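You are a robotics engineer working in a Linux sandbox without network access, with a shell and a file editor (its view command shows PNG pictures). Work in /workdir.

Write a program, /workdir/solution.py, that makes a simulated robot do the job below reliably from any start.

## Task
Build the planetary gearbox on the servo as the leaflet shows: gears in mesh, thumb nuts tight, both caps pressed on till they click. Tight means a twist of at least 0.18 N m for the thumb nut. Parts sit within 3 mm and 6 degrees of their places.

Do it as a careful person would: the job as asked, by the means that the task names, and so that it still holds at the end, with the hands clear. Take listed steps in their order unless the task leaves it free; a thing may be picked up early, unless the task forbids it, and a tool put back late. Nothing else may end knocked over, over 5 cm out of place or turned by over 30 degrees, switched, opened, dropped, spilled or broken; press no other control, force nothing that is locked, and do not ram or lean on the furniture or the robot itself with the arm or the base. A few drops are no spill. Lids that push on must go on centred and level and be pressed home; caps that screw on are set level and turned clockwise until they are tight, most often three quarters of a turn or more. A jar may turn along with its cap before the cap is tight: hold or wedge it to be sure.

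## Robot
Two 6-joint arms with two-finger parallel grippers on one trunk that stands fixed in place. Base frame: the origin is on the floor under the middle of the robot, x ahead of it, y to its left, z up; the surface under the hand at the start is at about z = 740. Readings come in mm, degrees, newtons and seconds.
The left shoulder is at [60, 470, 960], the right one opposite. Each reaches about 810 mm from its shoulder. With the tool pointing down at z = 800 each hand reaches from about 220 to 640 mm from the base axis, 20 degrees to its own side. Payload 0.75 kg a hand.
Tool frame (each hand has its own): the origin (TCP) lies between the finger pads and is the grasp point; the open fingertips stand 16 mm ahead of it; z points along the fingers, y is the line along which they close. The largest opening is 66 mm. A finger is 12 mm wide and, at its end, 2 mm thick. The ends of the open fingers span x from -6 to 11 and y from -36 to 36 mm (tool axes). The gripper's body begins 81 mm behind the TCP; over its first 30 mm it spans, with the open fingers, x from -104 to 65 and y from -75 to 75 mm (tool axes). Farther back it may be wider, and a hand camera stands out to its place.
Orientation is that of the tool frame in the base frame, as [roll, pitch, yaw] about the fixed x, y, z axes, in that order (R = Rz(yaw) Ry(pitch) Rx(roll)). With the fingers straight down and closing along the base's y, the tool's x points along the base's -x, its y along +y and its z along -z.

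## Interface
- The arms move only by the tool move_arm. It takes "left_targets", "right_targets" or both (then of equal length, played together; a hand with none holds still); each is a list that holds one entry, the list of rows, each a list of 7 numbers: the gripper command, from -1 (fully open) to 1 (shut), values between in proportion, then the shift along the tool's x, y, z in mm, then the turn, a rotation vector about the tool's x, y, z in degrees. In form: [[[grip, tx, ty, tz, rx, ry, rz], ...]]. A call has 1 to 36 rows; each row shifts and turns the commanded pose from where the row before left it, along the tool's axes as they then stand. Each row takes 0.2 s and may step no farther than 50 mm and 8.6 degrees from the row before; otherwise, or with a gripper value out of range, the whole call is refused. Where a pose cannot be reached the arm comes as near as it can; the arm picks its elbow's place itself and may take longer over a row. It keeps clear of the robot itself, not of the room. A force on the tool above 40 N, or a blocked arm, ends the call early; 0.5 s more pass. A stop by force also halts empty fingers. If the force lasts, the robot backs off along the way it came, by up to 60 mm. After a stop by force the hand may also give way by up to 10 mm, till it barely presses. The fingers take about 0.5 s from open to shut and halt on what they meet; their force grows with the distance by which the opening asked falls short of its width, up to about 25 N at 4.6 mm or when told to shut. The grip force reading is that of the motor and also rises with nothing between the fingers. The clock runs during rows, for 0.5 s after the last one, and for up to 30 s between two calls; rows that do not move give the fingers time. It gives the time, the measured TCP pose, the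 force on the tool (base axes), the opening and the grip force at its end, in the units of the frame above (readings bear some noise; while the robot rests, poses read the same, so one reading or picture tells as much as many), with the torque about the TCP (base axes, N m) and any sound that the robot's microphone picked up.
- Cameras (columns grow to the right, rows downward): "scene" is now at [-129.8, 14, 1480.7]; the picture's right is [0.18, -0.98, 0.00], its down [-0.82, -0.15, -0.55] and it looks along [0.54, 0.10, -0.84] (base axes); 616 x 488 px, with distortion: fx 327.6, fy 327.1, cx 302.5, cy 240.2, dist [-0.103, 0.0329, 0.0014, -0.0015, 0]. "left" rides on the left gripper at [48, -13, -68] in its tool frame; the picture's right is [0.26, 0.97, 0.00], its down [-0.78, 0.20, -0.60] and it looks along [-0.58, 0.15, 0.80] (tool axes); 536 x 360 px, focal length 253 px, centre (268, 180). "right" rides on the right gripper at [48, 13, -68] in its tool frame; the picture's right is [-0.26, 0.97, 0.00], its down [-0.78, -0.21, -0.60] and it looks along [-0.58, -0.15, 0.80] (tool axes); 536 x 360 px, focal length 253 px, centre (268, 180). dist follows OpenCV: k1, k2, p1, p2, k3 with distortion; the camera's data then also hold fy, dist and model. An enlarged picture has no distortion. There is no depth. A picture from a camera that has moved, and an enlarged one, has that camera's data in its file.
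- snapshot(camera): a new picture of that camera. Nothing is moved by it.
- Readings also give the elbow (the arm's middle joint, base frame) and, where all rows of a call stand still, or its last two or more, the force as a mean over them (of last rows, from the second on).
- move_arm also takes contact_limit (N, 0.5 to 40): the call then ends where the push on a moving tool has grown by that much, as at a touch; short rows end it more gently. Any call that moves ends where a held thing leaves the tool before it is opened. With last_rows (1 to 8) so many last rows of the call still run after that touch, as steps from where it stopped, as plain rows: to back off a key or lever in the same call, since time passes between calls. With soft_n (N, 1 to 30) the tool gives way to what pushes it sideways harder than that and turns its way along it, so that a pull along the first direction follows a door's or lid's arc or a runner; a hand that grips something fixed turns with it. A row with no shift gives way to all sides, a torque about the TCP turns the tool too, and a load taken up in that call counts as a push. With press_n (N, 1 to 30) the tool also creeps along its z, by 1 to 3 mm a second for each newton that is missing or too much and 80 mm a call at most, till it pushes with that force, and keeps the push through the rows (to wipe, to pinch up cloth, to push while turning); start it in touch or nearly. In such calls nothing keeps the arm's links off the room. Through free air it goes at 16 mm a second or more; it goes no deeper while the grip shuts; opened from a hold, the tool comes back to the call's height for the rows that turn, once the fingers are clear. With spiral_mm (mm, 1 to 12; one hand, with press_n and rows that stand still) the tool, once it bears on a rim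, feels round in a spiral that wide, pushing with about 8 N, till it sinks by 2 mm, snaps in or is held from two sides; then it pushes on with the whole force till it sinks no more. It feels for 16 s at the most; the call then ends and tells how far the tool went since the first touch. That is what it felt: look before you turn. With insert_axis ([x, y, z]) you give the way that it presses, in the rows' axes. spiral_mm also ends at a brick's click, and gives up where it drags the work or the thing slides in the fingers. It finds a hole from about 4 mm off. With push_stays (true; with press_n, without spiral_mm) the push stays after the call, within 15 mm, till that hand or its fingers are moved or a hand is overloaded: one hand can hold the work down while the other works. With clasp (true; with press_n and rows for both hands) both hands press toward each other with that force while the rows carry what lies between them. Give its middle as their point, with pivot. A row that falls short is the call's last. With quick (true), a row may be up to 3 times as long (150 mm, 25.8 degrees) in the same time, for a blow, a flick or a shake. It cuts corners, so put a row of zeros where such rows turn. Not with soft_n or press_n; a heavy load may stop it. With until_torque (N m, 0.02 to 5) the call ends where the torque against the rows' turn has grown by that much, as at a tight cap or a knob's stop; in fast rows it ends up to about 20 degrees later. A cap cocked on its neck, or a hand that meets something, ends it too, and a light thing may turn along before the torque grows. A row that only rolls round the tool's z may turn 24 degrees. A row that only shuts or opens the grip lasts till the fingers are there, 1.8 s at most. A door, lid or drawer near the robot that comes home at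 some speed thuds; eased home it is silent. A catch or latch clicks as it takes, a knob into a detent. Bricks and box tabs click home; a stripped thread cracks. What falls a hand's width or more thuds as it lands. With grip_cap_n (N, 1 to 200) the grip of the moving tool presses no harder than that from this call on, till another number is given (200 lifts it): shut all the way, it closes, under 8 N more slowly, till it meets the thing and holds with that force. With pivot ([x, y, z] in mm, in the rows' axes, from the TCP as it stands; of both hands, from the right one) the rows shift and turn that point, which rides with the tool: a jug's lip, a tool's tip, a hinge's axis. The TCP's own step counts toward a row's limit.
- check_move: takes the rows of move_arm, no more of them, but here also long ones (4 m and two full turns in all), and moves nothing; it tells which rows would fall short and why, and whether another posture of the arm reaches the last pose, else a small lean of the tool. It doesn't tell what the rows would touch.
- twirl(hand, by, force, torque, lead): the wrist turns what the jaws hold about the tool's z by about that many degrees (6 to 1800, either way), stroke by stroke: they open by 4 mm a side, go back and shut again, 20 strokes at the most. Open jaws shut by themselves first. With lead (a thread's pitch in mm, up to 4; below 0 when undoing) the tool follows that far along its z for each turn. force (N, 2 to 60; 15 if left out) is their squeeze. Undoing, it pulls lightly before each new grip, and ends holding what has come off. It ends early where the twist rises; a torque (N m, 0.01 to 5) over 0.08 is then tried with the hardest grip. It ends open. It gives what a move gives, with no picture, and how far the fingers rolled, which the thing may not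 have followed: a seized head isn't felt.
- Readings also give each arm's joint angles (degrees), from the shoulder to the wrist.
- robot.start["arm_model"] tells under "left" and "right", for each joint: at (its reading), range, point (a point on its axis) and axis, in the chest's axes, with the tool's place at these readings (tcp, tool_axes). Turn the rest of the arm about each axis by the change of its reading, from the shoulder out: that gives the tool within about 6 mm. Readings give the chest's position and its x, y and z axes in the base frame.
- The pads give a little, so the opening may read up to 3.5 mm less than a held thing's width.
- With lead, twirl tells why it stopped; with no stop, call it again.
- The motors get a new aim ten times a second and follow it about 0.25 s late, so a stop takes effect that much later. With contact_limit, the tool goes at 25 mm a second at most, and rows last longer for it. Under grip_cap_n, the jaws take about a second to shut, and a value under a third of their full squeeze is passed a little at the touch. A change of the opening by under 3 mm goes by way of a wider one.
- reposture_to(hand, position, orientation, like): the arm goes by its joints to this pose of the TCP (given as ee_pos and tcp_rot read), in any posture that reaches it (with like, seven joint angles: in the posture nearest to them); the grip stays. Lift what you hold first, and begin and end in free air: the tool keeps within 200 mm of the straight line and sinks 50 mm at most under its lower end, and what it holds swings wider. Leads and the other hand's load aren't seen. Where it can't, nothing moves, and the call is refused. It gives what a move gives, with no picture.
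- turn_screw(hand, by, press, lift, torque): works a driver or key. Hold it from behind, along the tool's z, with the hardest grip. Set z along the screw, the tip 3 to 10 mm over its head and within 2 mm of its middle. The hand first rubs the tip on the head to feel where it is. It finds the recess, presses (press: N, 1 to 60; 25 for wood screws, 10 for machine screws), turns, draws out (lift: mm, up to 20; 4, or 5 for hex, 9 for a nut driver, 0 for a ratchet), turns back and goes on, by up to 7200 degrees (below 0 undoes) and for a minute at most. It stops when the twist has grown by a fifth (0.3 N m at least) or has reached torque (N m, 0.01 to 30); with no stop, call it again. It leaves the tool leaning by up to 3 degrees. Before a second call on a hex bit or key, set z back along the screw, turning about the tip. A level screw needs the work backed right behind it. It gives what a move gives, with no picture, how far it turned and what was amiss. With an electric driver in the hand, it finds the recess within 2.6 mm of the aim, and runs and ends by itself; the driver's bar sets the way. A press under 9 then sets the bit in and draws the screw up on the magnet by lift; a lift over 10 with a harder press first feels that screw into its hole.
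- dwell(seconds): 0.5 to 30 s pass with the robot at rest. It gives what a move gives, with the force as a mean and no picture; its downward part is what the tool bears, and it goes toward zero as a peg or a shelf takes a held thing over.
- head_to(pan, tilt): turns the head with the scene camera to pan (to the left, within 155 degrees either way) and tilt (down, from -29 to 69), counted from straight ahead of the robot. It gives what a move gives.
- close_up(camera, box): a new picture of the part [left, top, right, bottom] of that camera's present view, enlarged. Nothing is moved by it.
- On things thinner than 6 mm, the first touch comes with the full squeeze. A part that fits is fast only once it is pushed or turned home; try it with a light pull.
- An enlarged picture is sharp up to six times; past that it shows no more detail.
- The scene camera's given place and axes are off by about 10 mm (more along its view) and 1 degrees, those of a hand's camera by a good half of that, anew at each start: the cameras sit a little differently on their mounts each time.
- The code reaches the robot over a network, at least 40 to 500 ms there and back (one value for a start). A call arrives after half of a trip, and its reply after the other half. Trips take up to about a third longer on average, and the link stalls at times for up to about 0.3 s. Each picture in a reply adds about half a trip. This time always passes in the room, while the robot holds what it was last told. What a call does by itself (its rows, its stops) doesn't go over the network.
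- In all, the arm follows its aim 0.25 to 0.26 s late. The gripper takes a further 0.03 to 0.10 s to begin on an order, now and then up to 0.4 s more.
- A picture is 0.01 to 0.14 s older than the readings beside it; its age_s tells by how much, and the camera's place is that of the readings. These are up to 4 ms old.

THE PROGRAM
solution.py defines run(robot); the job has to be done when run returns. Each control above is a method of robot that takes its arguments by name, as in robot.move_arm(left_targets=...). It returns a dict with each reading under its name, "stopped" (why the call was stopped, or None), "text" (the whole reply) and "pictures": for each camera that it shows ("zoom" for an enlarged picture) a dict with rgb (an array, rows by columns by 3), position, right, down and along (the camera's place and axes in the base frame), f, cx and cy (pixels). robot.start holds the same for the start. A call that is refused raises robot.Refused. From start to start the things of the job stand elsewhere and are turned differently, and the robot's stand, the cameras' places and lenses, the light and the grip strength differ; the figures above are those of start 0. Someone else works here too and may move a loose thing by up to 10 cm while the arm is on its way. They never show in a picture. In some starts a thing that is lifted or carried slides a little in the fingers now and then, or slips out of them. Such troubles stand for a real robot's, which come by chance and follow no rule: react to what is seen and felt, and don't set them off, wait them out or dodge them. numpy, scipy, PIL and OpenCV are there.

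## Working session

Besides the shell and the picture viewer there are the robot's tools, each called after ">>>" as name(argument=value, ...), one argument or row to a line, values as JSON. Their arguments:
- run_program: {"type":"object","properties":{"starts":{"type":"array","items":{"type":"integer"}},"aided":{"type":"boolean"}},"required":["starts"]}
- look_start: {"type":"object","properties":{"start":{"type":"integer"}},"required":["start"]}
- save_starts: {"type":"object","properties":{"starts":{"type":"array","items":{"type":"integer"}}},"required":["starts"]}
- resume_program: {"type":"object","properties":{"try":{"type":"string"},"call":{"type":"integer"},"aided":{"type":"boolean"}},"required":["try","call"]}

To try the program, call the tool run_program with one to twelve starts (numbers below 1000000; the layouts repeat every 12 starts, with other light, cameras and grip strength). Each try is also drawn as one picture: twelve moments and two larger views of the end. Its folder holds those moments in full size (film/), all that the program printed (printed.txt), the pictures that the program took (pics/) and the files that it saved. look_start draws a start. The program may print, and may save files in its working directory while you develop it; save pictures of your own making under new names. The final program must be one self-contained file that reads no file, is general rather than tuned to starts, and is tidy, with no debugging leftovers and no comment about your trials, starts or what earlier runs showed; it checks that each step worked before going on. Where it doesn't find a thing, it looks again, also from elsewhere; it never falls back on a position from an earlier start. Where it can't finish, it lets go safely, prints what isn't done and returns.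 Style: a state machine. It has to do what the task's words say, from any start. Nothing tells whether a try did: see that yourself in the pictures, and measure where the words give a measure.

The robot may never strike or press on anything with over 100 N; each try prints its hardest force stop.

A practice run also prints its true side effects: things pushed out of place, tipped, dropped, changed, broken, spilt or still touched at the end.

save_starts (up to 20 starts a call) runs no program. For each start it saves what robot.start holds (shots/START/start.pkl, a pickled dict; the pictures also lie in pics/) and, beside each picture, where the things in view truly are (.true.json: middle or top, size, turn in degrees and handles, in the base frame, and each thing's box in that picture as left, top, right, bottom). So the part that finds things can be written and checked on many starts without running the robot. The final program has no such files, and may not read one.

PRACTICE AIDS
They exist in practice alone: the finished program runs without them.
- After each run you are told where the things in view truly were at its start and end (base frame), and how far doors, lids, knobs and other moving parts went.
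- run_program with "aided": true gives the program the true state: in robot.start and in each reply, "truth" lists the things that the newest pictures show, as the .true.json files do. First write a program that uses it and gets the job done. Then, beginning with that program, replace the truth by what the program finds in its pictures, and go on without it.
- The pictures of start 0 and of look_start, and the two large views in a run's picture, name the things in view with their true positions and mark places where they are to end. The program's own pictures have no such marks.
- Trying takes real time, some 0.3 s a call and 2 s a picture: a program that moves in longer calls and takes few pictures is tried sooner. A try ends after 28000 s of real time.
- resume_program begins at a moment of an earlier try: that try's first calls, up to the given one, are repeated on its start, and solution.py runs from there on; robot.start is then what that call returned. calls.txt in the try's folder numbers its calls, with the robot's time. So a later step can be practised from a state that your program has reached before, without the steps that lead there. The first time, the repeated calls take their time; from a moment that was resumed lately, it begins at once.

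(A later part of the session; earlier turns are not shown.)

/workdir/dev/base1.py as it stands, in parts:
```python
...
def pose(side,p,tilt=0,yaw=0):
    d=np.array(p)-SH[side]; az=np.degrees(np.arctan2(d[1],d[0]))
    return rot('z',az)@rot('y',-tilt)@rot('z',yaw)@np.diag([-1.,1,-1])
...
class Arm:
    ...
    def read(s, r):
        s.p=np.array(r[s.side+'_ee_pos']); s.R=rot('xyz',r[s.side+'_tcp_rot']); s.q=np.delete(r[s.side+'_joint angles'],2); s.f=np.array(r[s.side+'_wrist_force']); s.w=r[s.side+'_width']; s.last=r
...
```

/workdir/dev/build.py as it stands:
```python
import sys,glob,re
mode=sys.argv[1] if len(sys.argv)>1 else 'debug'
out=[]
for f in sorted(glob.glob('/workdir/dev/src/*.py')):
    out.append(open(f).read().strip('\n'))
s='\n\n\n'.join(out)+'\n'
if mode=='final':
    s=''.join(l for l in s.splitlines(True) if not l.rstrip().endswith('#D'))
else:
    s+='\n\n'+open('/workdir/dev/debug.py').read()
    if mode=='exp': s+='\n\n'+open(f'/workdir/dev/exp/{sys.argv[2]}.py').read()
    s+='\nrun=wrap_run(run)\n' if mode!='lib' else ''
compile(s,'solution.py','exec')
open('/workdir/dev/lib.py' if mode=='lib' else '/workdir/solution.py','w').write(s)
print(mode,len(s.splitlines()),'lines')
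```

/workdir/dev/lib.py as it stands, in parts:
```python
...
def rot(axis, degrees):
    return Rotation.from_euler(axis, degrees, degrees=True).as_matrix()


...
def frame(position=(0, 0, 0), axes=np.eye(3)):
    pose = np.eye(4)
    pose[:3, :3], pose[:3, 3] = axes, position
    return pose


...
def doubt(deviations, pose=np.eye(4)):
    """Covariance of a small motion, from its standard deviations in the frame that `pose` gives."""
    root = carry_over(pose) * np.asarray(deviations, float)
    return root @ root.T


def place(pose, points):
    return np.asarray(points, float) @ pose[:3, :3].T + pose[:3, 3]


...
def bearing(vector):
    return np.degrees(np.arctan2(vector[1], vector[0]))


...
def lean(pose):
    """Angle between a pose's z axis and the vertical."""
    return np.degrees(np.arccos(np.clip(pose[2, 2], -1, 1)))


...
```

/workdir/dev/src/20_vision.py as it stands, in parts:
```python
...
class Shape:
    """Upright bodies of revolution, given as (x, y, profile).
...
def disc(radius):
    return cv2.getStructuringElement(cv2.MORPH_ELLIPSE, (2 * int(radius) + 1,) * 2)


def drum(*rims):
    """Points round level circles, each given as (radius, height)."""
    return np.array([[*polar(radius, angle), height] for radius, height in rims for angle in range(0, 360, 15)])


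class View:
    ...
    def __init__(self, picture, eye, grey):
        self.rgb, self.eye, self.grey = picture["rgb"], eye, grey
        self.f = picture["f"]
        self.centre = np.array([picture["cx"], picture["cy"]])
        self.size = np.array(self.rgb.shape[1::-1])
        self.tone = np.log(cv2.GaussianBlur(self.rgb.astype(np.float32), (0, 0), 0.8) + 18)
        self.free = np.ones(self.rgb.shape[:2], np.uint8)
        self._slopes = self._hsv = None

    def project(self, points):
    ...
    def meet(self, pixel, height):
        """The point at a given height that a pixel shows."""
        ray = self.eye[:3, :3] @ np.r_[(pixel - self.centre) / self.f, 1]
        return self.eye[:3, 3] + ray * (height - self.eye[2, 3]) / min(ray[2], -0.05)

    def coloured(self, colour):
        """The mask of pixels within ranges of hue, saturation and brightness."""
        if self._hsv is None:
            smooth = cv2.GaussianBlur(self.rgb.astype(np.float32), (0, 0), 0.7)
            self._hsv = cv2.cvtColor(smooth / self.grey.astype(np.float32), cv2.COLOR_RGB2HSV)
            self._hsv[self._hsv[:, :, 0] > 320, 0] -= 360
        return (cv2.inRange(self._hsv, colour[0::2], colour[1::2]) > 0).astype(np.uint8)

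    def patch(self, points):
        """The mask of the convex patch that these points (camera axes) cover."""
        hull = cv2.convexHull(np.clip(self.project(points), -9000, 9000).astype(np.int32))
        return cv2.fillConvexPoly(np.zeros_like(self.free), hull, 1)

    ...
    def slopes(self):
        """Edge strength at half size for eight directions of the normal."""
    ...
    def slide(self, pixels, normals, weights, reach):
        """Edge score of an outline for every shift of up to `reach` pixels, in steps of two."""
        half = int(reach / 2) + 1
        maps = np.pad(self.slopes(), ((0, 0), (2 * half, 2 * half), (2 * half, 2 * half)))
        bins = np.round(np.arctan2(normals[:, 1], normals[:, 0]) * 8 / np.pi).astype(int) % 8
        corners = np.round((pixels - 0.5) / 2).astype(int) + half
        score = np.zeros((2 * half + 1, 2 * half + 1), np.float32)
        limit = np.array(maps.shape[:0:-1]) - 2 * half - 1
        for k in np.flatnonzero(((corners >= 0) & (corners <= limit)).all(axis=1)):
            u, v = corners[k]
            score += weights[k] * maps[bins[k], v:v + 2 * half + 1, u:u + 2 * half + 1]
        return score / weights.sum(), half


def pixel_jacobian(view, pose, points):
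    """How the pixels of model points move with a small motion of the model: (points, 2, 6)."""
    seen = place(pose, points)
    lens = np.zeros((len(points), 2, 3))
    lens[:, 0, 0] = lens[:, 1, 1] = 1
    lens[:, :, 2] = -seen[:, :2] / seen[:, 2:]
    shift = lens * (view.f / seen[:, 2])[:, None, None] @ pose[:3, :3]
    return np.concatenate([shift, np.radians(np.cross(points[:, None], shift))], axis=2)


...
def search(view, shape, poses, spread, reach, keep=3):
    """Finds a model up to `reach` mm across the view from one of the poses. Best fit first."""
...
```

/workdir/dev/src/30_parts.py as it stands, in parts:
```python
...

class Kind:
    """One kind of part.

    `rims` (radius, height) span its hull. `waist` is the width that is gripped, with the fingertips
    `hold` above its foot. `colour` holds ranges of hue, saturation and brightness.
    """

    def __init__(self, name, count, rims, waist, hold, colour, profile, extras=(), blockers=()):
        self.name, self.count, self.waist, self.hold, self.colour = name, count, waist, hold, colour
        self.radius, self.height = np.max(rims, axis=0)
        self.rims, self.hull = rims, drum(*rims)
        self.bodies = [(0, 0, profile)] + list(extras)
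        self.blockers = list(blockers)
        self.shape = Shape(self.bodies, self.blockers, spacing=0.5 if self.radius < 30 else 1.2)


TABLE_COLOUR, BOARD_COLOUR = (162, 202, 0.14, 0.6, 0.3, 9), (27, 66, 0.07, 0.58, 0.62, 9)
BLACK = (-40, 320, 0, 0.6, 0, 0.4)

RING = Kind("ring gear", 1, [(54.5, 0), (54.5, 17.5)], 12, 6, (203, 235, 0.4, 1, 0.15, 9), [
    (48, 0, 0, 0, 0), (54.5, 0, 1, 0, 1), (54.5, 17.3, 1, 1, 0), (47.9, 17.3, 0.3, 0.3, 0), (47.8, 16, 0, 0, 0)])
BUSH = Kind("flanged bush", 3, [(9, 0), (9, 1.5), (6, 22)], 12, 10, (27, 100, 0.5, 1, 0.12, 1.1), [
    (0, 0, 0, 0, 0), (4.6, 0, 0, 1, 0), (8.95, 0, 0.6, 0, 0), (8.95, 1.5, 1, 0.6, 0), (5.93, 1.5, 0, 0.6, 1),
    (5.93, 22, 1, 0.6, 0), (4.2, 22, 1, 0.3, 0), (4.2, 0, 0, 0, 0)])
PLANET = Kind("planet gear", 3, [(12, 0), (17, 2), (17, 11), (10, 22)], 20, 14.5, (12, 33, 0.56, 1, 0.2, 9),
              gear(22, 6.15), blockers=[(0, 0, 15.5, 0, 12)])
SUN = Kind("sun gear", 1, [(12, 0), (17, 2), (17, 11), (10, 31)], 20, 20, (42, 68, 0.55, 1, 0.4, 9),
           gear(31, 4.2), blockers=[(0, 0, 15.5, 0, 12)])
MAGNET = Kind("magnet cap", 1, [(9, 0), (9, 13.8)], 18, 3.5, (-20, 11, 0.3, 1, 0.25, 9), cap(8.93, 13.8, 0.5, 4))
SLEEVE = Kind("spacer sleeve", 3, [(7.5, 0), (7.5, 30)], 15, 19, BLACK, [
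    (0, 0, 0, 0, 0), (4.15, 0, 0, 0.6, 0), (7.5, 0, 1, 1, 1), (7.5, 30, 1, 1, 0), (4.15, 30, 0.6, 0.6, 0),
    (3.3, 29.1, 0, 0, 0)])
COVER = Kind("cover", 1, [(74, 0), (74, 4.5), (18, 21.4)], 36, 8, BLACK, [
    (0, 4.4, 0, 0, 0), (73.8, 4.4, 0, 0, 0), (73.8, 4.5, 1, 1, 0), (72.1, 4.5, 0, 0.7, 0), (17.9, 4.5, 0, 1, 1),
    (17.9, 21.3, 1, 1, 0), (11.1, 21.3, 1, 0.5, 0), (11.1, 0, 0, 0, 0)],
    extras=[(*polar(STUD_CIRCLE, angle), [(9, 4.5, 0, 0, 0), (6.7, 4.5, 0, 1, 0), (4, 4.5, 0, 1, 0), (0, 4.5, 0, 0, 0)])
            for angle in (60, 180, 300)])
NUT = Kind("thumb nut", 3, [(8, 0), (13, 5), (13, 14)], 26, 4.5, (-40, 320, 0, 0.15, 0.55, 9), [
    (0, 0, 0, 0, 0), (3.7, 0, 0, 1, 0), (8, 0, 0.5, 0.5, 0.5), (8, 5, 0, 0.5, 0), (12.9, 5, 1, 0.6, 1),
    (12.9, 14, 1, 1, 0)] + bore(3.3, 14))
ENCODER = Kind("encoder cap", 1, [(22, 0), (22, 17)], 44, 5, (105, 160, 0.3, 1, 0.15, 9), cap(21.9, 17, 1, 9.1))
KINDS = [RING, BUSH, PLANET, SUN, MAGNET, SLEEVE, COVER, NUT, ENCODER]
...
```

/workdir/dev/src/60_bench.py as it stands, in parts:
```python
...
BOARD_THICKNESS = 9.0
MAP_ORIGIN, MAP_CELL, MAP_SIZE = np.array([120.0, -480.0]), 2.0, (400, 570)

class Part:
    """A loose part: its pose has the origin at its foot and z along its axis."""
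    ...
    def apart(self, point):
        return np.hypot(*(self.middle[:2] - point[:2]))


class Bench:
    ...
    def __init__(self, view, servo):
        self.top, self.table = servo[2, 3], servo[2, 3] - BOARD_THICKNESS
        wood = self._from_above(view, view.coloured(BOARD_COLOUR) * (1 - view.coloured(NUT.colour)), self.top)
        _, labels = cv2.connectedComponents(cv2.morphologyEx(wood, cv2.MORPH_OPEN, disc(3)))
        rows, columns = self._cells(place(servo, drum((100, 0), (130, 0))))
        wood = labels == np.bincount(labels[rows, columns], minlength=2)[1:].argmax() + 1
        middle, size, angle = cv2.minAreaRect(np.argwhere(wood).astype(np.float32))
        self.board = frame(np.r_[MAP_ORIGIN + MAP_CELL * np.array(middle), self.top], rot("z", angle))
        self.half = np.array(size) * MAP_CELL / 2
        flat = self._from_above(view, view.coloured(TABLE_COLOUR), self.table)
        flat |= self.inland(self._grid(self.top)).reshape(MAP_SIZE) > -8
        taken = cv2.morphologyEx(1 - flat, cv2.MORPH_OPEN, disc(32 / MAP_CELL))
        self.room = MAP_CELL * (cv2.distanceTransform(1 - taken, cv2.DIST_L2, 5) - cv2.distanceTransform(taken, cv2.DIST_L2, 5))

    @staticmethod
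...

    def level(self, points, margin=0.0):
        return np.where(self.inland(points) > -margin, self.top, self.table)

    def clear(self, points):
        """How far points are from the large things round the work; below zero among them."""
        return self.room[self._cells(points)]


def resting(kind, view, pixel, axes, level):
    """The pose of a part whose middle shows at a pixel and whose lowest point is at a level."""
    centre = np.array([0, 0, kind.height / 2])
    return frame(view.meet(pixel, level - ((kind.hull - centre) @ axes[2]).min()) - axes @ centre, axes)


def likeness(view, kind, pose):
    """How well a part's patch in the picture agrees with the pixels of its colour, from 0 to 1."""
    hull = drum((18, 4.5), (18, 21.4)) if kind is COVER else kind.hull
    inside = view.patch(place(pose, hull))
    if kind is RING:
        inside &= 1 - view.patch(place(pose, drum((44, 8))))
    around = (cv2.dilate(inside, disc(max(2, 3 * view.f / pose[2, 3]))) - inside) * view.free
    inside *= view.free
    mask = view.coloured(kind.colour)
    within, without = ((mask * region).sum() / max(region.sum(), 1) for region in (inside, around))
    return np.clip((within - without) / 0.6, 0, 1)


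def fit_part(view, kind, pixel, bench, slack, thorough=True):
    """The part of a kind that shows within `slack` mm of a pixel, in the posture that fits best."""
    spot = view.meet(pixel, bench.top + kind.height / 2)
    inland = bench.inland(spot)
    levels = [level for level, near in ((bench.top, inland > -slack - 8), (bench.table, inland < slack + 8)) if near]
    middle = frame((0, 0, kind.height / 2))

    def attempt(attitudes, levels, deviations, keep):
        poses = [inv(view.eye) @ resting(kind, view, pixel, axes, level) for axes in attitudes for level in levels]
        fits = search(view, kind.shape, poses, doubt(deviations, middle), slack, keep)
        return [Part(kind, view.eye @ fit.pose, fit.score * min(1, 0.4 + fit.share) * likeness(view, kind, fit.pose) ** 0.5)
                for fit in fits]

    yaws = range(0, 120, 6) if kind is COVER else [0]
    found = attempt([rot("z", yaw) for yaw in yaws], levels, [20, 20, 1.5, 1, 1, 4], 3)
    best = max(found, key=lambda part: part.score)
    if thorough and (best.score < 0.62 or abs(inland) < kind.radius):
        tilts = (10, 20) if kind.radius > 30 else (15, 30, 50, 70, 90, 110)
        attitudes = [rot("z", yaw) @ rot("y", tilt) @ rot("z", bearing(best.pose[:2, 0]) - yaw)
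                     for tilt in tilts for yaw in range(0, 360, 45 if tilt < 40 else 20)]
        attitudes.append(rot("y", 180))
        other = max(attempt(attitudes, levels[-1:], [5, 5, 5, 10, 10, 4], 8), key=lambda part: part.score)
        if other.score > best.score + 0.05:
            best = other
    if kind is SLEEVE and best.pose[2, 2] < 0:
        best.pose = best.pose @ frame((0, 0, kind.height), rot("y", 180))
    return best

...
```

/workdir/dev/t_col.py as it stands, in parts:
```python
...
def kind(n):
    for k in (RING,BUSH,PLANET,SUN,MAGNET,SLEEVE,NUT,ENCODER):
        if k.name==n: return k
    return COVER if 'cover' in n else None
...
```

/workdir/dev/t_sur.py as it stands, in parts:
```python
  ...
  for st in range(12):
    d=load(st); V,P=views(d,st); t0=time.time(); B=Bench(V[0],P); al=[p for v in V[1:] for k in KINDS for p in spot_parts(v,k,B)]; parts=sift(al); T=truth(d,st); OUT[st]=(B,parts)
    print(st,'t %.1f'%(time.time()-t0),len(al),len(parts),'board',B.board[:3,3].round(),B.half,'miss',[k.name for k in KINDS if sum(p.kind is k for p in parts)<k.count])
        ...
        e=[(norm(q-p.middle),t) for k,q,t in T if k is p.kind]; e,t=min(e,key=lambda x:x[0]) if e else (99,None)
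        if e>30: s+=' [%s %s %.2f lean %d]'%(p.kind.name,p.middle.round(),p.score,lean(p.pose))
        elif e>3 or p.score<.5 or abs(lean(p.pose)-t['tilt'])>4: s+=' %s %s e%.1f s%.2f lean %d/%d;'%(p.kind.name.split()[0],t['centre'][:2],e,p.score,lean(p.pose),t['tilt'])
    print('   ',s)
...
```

```bash
cd /workdir/dev; python3 - <<'E'
s=open('src/60_bench.py').read()
a=s.index('def likeness'); 
s=s[:a]+'''def likeness(view, kind, pose):
    """How well a part's patch in the picture agrees with the pixels of its colour, from 0 to 1."""
    inside = np.bitwise_or.reduce([view.patch(place(pose, piece)) for piece in kind.pieces])
    if kind is RING:
        inside &= 1 - view.patch(place(pose, drum((44, 8))))
    band = int(np.clip(4 * view.f / pose[2, 3], 2, 25))
    x, y, width, height = cv2.boundingRect(inside)
    box = np.s_[max(y - band, 0):y + height + band, max(x - band, 0):x + width + band]
    inside, free, mask = inside[box], view.free[box], view.coloured(kind.colour)[box]
    around = cv2.dilate(inside, disc(band)) - inside
    within, without = ((mask * free * region).sum() / max((free * region).sum(), 1) for region in (inside, around))
    return np.clip((within - without) / kind.vivid, 0, 1)


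def fit_part(view, kind, pixel, bench, slack, thorough):
    """The part of a kind that shows within `slack` mm of a pixel: upright, or if `thorough` in any posture."""
    spot = view.meet(pixel, bench.top + kind.height / 2)
    inland = bench.inland(spot)
    levels = [level for level, near in ((bench.top, inland > -slack - 8), (bench.table, inland < slack + 8)) if near]

    def attempt(attitudes, levels, deviations, keep):
        poses = [inv(view.eye) @ resting(kind, view, pixel, axes, level) for axes in attitudes for level in levels]
        fits = search(view, kind.shape, poses, doubt(deviations, frame((0, 0, kind.height / 2))), slack, keep)
        return [Part(kind, view.eye @ fit.pose, fit.score * min(1, 0.4 + fit.share) * likeness(view, kind, fit.pose) ** 0.5)
                for fit in fits]

    upright = [rot("z", yaw) for yaw in (range(0, 120, 6) if kind is COVER else [0])]
    found = [part for level in levels for part in attempt(upright, [level], [20, 20, 1.5, 1, 1, 4], 2)]
    for part in found:
        inland = bench.inland(part.pose[:3, 3])
        if inland < -2 if part.pose[2, 3] > bench.top - BOARD_THICKNESS / 2 else inland > 3 - kind.radius:
            part.score *= 0.85
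    best = max(found, key=lambda part: part.score)
    if thorough:
        attitudes = []
        if abs(bench.inland(best.pose[:3, 3])) < kind.radius + 6:
            attitudes += [(tilt, bench.downhill(spot)) for tilt in (8, 16, 24, 35, 50, 65) if tilt * kind.radius < 900]
        if best.score < 0.7 and kind.radius < 30:
            attitudes += [(180, 0)] + [(tilt, way) for tilt in [25] + kind.lying for way in range(0, 360, 20)]
        if attitudes:
            yaw = bearing(best.pose[:2, 0])
            attitudes = [rot("z", way) @ rot("y", tilt) @ rot("z", yaw - way) for tilt, way in attitudes]
            other = max(attempt(attitudes, levels[-1:], [5, 5, 5, 8, 8, 4], 8), key=lambda part: part.score)
            if other.score > best.score + 0.04:
                best = other
    if kind is SLEEVE and best.pose[2, 2] < 0:
        best.pose = best.pose @ frame((0, 0, kind.height), rot("y", 180))
    return best


def spot_parts(view, kind, bench, thorough=False):
    """The parts of a kind that the patches of its colour in a picture turn out to be."""
    scale = view.f / norm(view.meet(view.size / 2, bench.top) - view.eye[:3, 3])
    width = kind.waist if kind is COVER else 2 * kind.radius
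    mask = cv2.morphologyEx(view.coloured(kind.colour) * view.free, cv2.MORPH_OPEN, disc(max(1, 0.7 * scale)))
    count, labels, stats, centres = cv2.connectedComponentsWithStats(cv2.morphologyEx(mask, cv2.MORPH_CLOSE, disc(2 * scale)))
    found = []
    for label in range(1, count):
        spot = view.meet(centres[label], bench.top + kind.height / 2)
        area = stats[label, cv2.CC_STAT_AREA] * (norm(spot - view.eye[:3, 3]) / view.f) ** 2
        fill = area / (width * (0.75 * kind.height + 0.55 * width))
        if (0.4 if kind is COVER else 0.12) < fill < 3.2 and bench.clear(spot) > 0:
            seeds = [centres[label]]
            if fill > 1.3:
                pixels = np.argwhere(labels == label)[:, ::-1].astype(np.float32)
                seeds += list(cv2.kmeans(pixels, 2, None, (3, 10, 0.5), 2, cv2.KMEANS_PP_CENTERS)[2])
            found += [fit_part(view, kind, seed, bench, 6 + 0.35 * kind.radius, thorough) for seed in seeds]
    return found


def sift(parts, eye, least=0.25):
    """The likeliest parts that can lie there together, as seen from an eye."""
    kept = []
    for part in sorted(parts, key=lambda part: -part.score - 0.25 * (part.kind.radius > 20)):
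        sight = part.middle - eye
        crowded = any(norm(np.cross(sight, other.middle - eye)) / norm(sight) < 0.3 * (part.kind.waist + other.kind.waist)
                      or other.kind is RING and 36 < part.apart(other.middle) < 57
                      or other.kind is COVER and part.kind is SLEEVE and part.apart(other.middle) < 74 for other in kept)
        if part.score > least and not crowded:
            kept.append(part)
    return kept
'''
s=s.replace('''    def level(self, points, margin=0.0):''','''    def downhill(self, point):
        """The bearing that leads straight over the board's nearest edge."""
        local = (point[:2] - self.board[:2, 3]) @ self.board[:2, :2]
        axis = np.argmin(self.half - np.abs(local))
        return bearing(self.board[:2, axis] * local[axis])

    def level(self, points, margin=0.0):''')
s=s.replace("np.array([120.0, -480.0]), 2.0, (400, 570)","np.array([120.0, -480.0]), 2.0, (380, 570)")
s=s.replace('''        taken = cv2.morphologyEx(1 - flat, cv2.MORPH_OPEN, disc(32 / MAP_CELL))
''','''        taken = cv2.morphologyEx(1 - flat, cv2.MORPH_OPEN, disc(32 / MAP_CELL))
        taken[[0, -1]] = taken[:, [0, -1]] = 1
''')
open('src/60_bench.py','w').write(s)

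s=open('src/30_parts.py').read()
a=s.index('class Kind:'); b=s.index('TABLE_COLOUR')
s=s[:a]+'''class Kind:
    """One kind of part.

    `drums` (radius, bottom, top) make up its bulk. `waist` is the width that is gripped, with the fingertips
    `hold` above its foot. `lying` are the tilts at which it rests on its side. `colour` holds ranges of hue,
    saturation and brightness, within which the share `vivid` of it lies.
    """

    def __init__(self, name, count, drums, waist, hold, lying, colour, vivid, profile, extras=(), blockers=()):
        self.name, self.count, self.drums, self.waist, self.hold = name, count, drums, waist, hold
        self.lying, self.colour, self.vivid = lying, colour, vivid
        self.radius, _, self.height = np.max(drums, axis=0)
        self.pieces = [drum((radius, bottom), (radius, top)) for radius, bottom, top in drums]
        self.hull = np.vstack(self.pieces)
        self.bodies = [(0, 0, profile)] + list(extras)
        self.blockers = list(blockers)
        self.shape = Shape(self.bodies, self.blockers, spacing=0.5 if self.radius < 30 else 1.2)


'''+s[b:]
for a,b in (('1, [(54.5, 0), (54.5, 17.5)], 12, 6, (203, 235, 0.4, 1, 0.15, 9), [','1, [(54.5, 0, 17.5)], 12, 6, [], (203, 235, 0.4, 1, 0.15, 9), 0.7, ['),
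 ('3, [(9, 0), (9, 1.5), (6, 22)], 12, 10, (27, 100, 0.5, 1, 0.12, 1.1), [','3, [(9, 0, 1.5), (6, 0, 22)], 12, 10, [98], (27, 100, 0.5, 1, 0.12, 1.1), 0.6, ['),
 ('3, [(12, 0), (17, 2), (17, 11), (10, 22)], 20, 14.5, (12, 33, 0.56, 1, 0.2, 9),','3, [(17, 2, 11), (10, 0, 22)], 20, 14.5, [90, 122], (12, 33, 0.56, 1, 0.2, 9), 0.8,'),
 ('1, [(12, 0), (17, 2), (17, 11), (10, 31)], 20, 20, (42, 68, 0.55, 1, 0.4, 9),','1, [(17, 2, 11), (10, 0, 31)], 20, 20, [90, 109], (42, 68, 0.55, 1, 0.4, 9), 0.8,'),
 ('1, [(9, 0), (9, 13.8)], 18, 3.5, (-20, 11, 0.3, 1, 0.25, 9), cap','1, [(9, 0, 13.8)], 18, 3.5, [90], (-20, 11, 0.3, 1, 0.25, 9), 0.75,\n              cap'),
 ('3, [(7.5, 0), (7.5, 30)], 15, 19, BLACK, [','3, [(7.5, 0, 30)], 15, 19, [90], BLACK, 0.85, ['),
 ('1, [(74, 0), (74, 4.5), (18, 21.4)], 36, 8, BLACK, [','1, [(74, 0, 4.5), (18, 4.5, 21.4)], 36, 8, [], BLACK, 0.7, ['),
 ('3, [(8, 0), (13, 5), (13, 14)], 26, 4.5, (-40, 320, 0, 0.15, 0.55, 9), [','3, [(8, 0, 5), (13, 5, 14)], 26, 4.5, [45, 90], (-40, 320, 0, 0.15, 0.5, 9), 0.8, ['),
 ('1, [(22, 0), (22, 17)], 44, 5, (105, 160, 0.3, 1, 0.15, 9), cap','1, [(22, 0, 17)], 44, 5, [90], (105, 160, 0.3, 1, 0.15, 9), 0.75,\n               cap')):
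    assert a in s,a; s=s.replace(a,b)
open('src/30_parts.py','w').write(s)
s=open('src/60_bench.py').read()
s=s.replace("for piece in kind.pieces])","for piece in kind.pieces[kind is COVER:]])")
open('src/60_bench.py','w').write(s)
s=open('src/20_vision.py').read()
s=s.replace('''        self._slopes = self._hsv = None
''','''        self._slopes, self._hsv, self._masks = None, None, {}
''')
s=s.replace('''        return (cv2.inRange(self._hsv, colour[0::2], colour[1::2]) > 0).astype(np.uint8)''','''        if colour not in self._masks:
            self._masks[colour] = cv2.inRange(self._hsv, colour[0::2], colour[1::2]) // 255
        return self._masks[colour]''')
a=s.index('        maps = np.pad(self.slopes()'); b=s.index('def pixel_jacobian')
s=s[:a]+'''        maps = self.slopes()
        bins = np.round(np.arctan2(normals[:, 1], normals[:, 0]) * 8 / np.pi).astype(int) % 8
        corners = np.round((pixels - 0.5) / 2).astype(int) - half
        score = np.zeros((2 * half + 1, 2 * half + 1), np.float32)
        for (u, v), direction, weight in zip(corners.tolist(), bins.tolist(), weights.tolist()):
            if min(u, v) > -2 * half:
                window = maps[direction, max(v, 0):v + 2 * half + 1, max(u, 0):u + 2 * half + 1]
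                score[max(-v, 0):, max(-u, 0):][:window.shape[0], :window.shape[1]] += weight * window
        return score / weights.sum(), half


'''+s[b:]
open('src/20_vision.py','w').write(s)
s=open('t_sur.py').read()
s=s.replace('sift(al)','sift(al,V[0].eye[:3,3])').replace("    rej=","    #rej=").replace("if e>30: s+=","if e>30 and (p.kind is ENCODER or p.score>.75): continue\n        if e>30: s+=").replace(" or abs(lean(p.pose)-t['tilt'])>4","")
open('t_sur.py','w').write(s)
E
python3 build.py lib; python3 t_sur.py
```

```text
lib 991 lines
0 t 4.1 96 18 board [538. 126. 745.] [140.68 315.56] miss []
     [thumb nut [441. -96. 752.] 0.71 lean 0] [flanged bush [321. 276. 747.] 0.36 lean 0]
1 t 3.0 81 17 board [553. 115. 746.] [141.64 315.28] miss []
     spacer [542.0, -188.0] e3.1 s0.73 lean 0/0;
2 t 3.7 91 17 board [537. 113. 746.] [315.9  140.84] miss []
     sun [386.0, 188.0] e4.8 s0.41 lean 1/20; planet [585.0, 443.0] e8.8 s0.37 lean 0/25;
3 t 4.0 93 18 board [541. 118. 746.] [141. 314.] miss []
     [thumb nut [ 431. -176.  753.] 0.66 lean 0] [flanged bush [415. 313. 757.] 0.36 lean 0]
4 t 3.0 79 18 board [548. 118. 747.] [314. 140.] miss []
     [flanged bush [274. 174. 749.] 0.40 lean 0] spacer [381.0, 228.0] e8.7 s0.26 lean 0/90;
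5 t 3.1 85 18 board [538. 123. 747.] [141.06 315.51] miss []
     [thumb nut [427.  72. 754.] 0.71 lean 0] [flanged bush [662. 210. 758.] 0.39 lean 0]
6 t 5.6 113 18 board [522. 114. 746.] [314.84 140.09] miss []
     [flanged bush [298. 168. 748.] 0.35 lean 0]
7 t 5.5 149 17 board [560. 116. 747.] [314. 140.] miss []
     [flanged bush [681. 199. 758.] 0.71 lean 0] planet [682.0, 445.0] e6.2 s0.58 lean 0/17; [flanged bush [359. 274. 749.] 0.42 lean 0] thumb [581.0, -207.0] e5.8 s0.26 lean 0/55;
8 t 4.1 104 20 board [539. 120. 745.] [315.19 140.81] miss []
     planet [695.0, 447.0] e15.5 s0.64 lean 0/0; [flanged bush [424.  97. 756.] 0.40 lean 0] [flanged bush [422. 111. 756.] 0.38 lean 0] [thumb nut [662. 147. 752.] 0.32 lean 0]
9 t 4.0 102 18 board [540. 122. 747.] [314. 140.] miss ['spacer sleeve']
     planet [405.0, 445.0] e7.7 s0.54 lean 0/23; [flanged bush [304. 282. 749.] 0.43 lean 0] [flanged bush [307. 272. 748.] 0.40 lean 1]
10 t 3.7 97 17 board [539. 121. 746.] [141. 315.] miss []
     [thumb nut [ 414. -152.  753.] 0.74 lean 0]
11 t 4.7 97 17 board [537. 120. 746.] [314.32 140.03] miss []
     planet [498.0, 444.0] e8.4 s0.43 lean 0/24;
```

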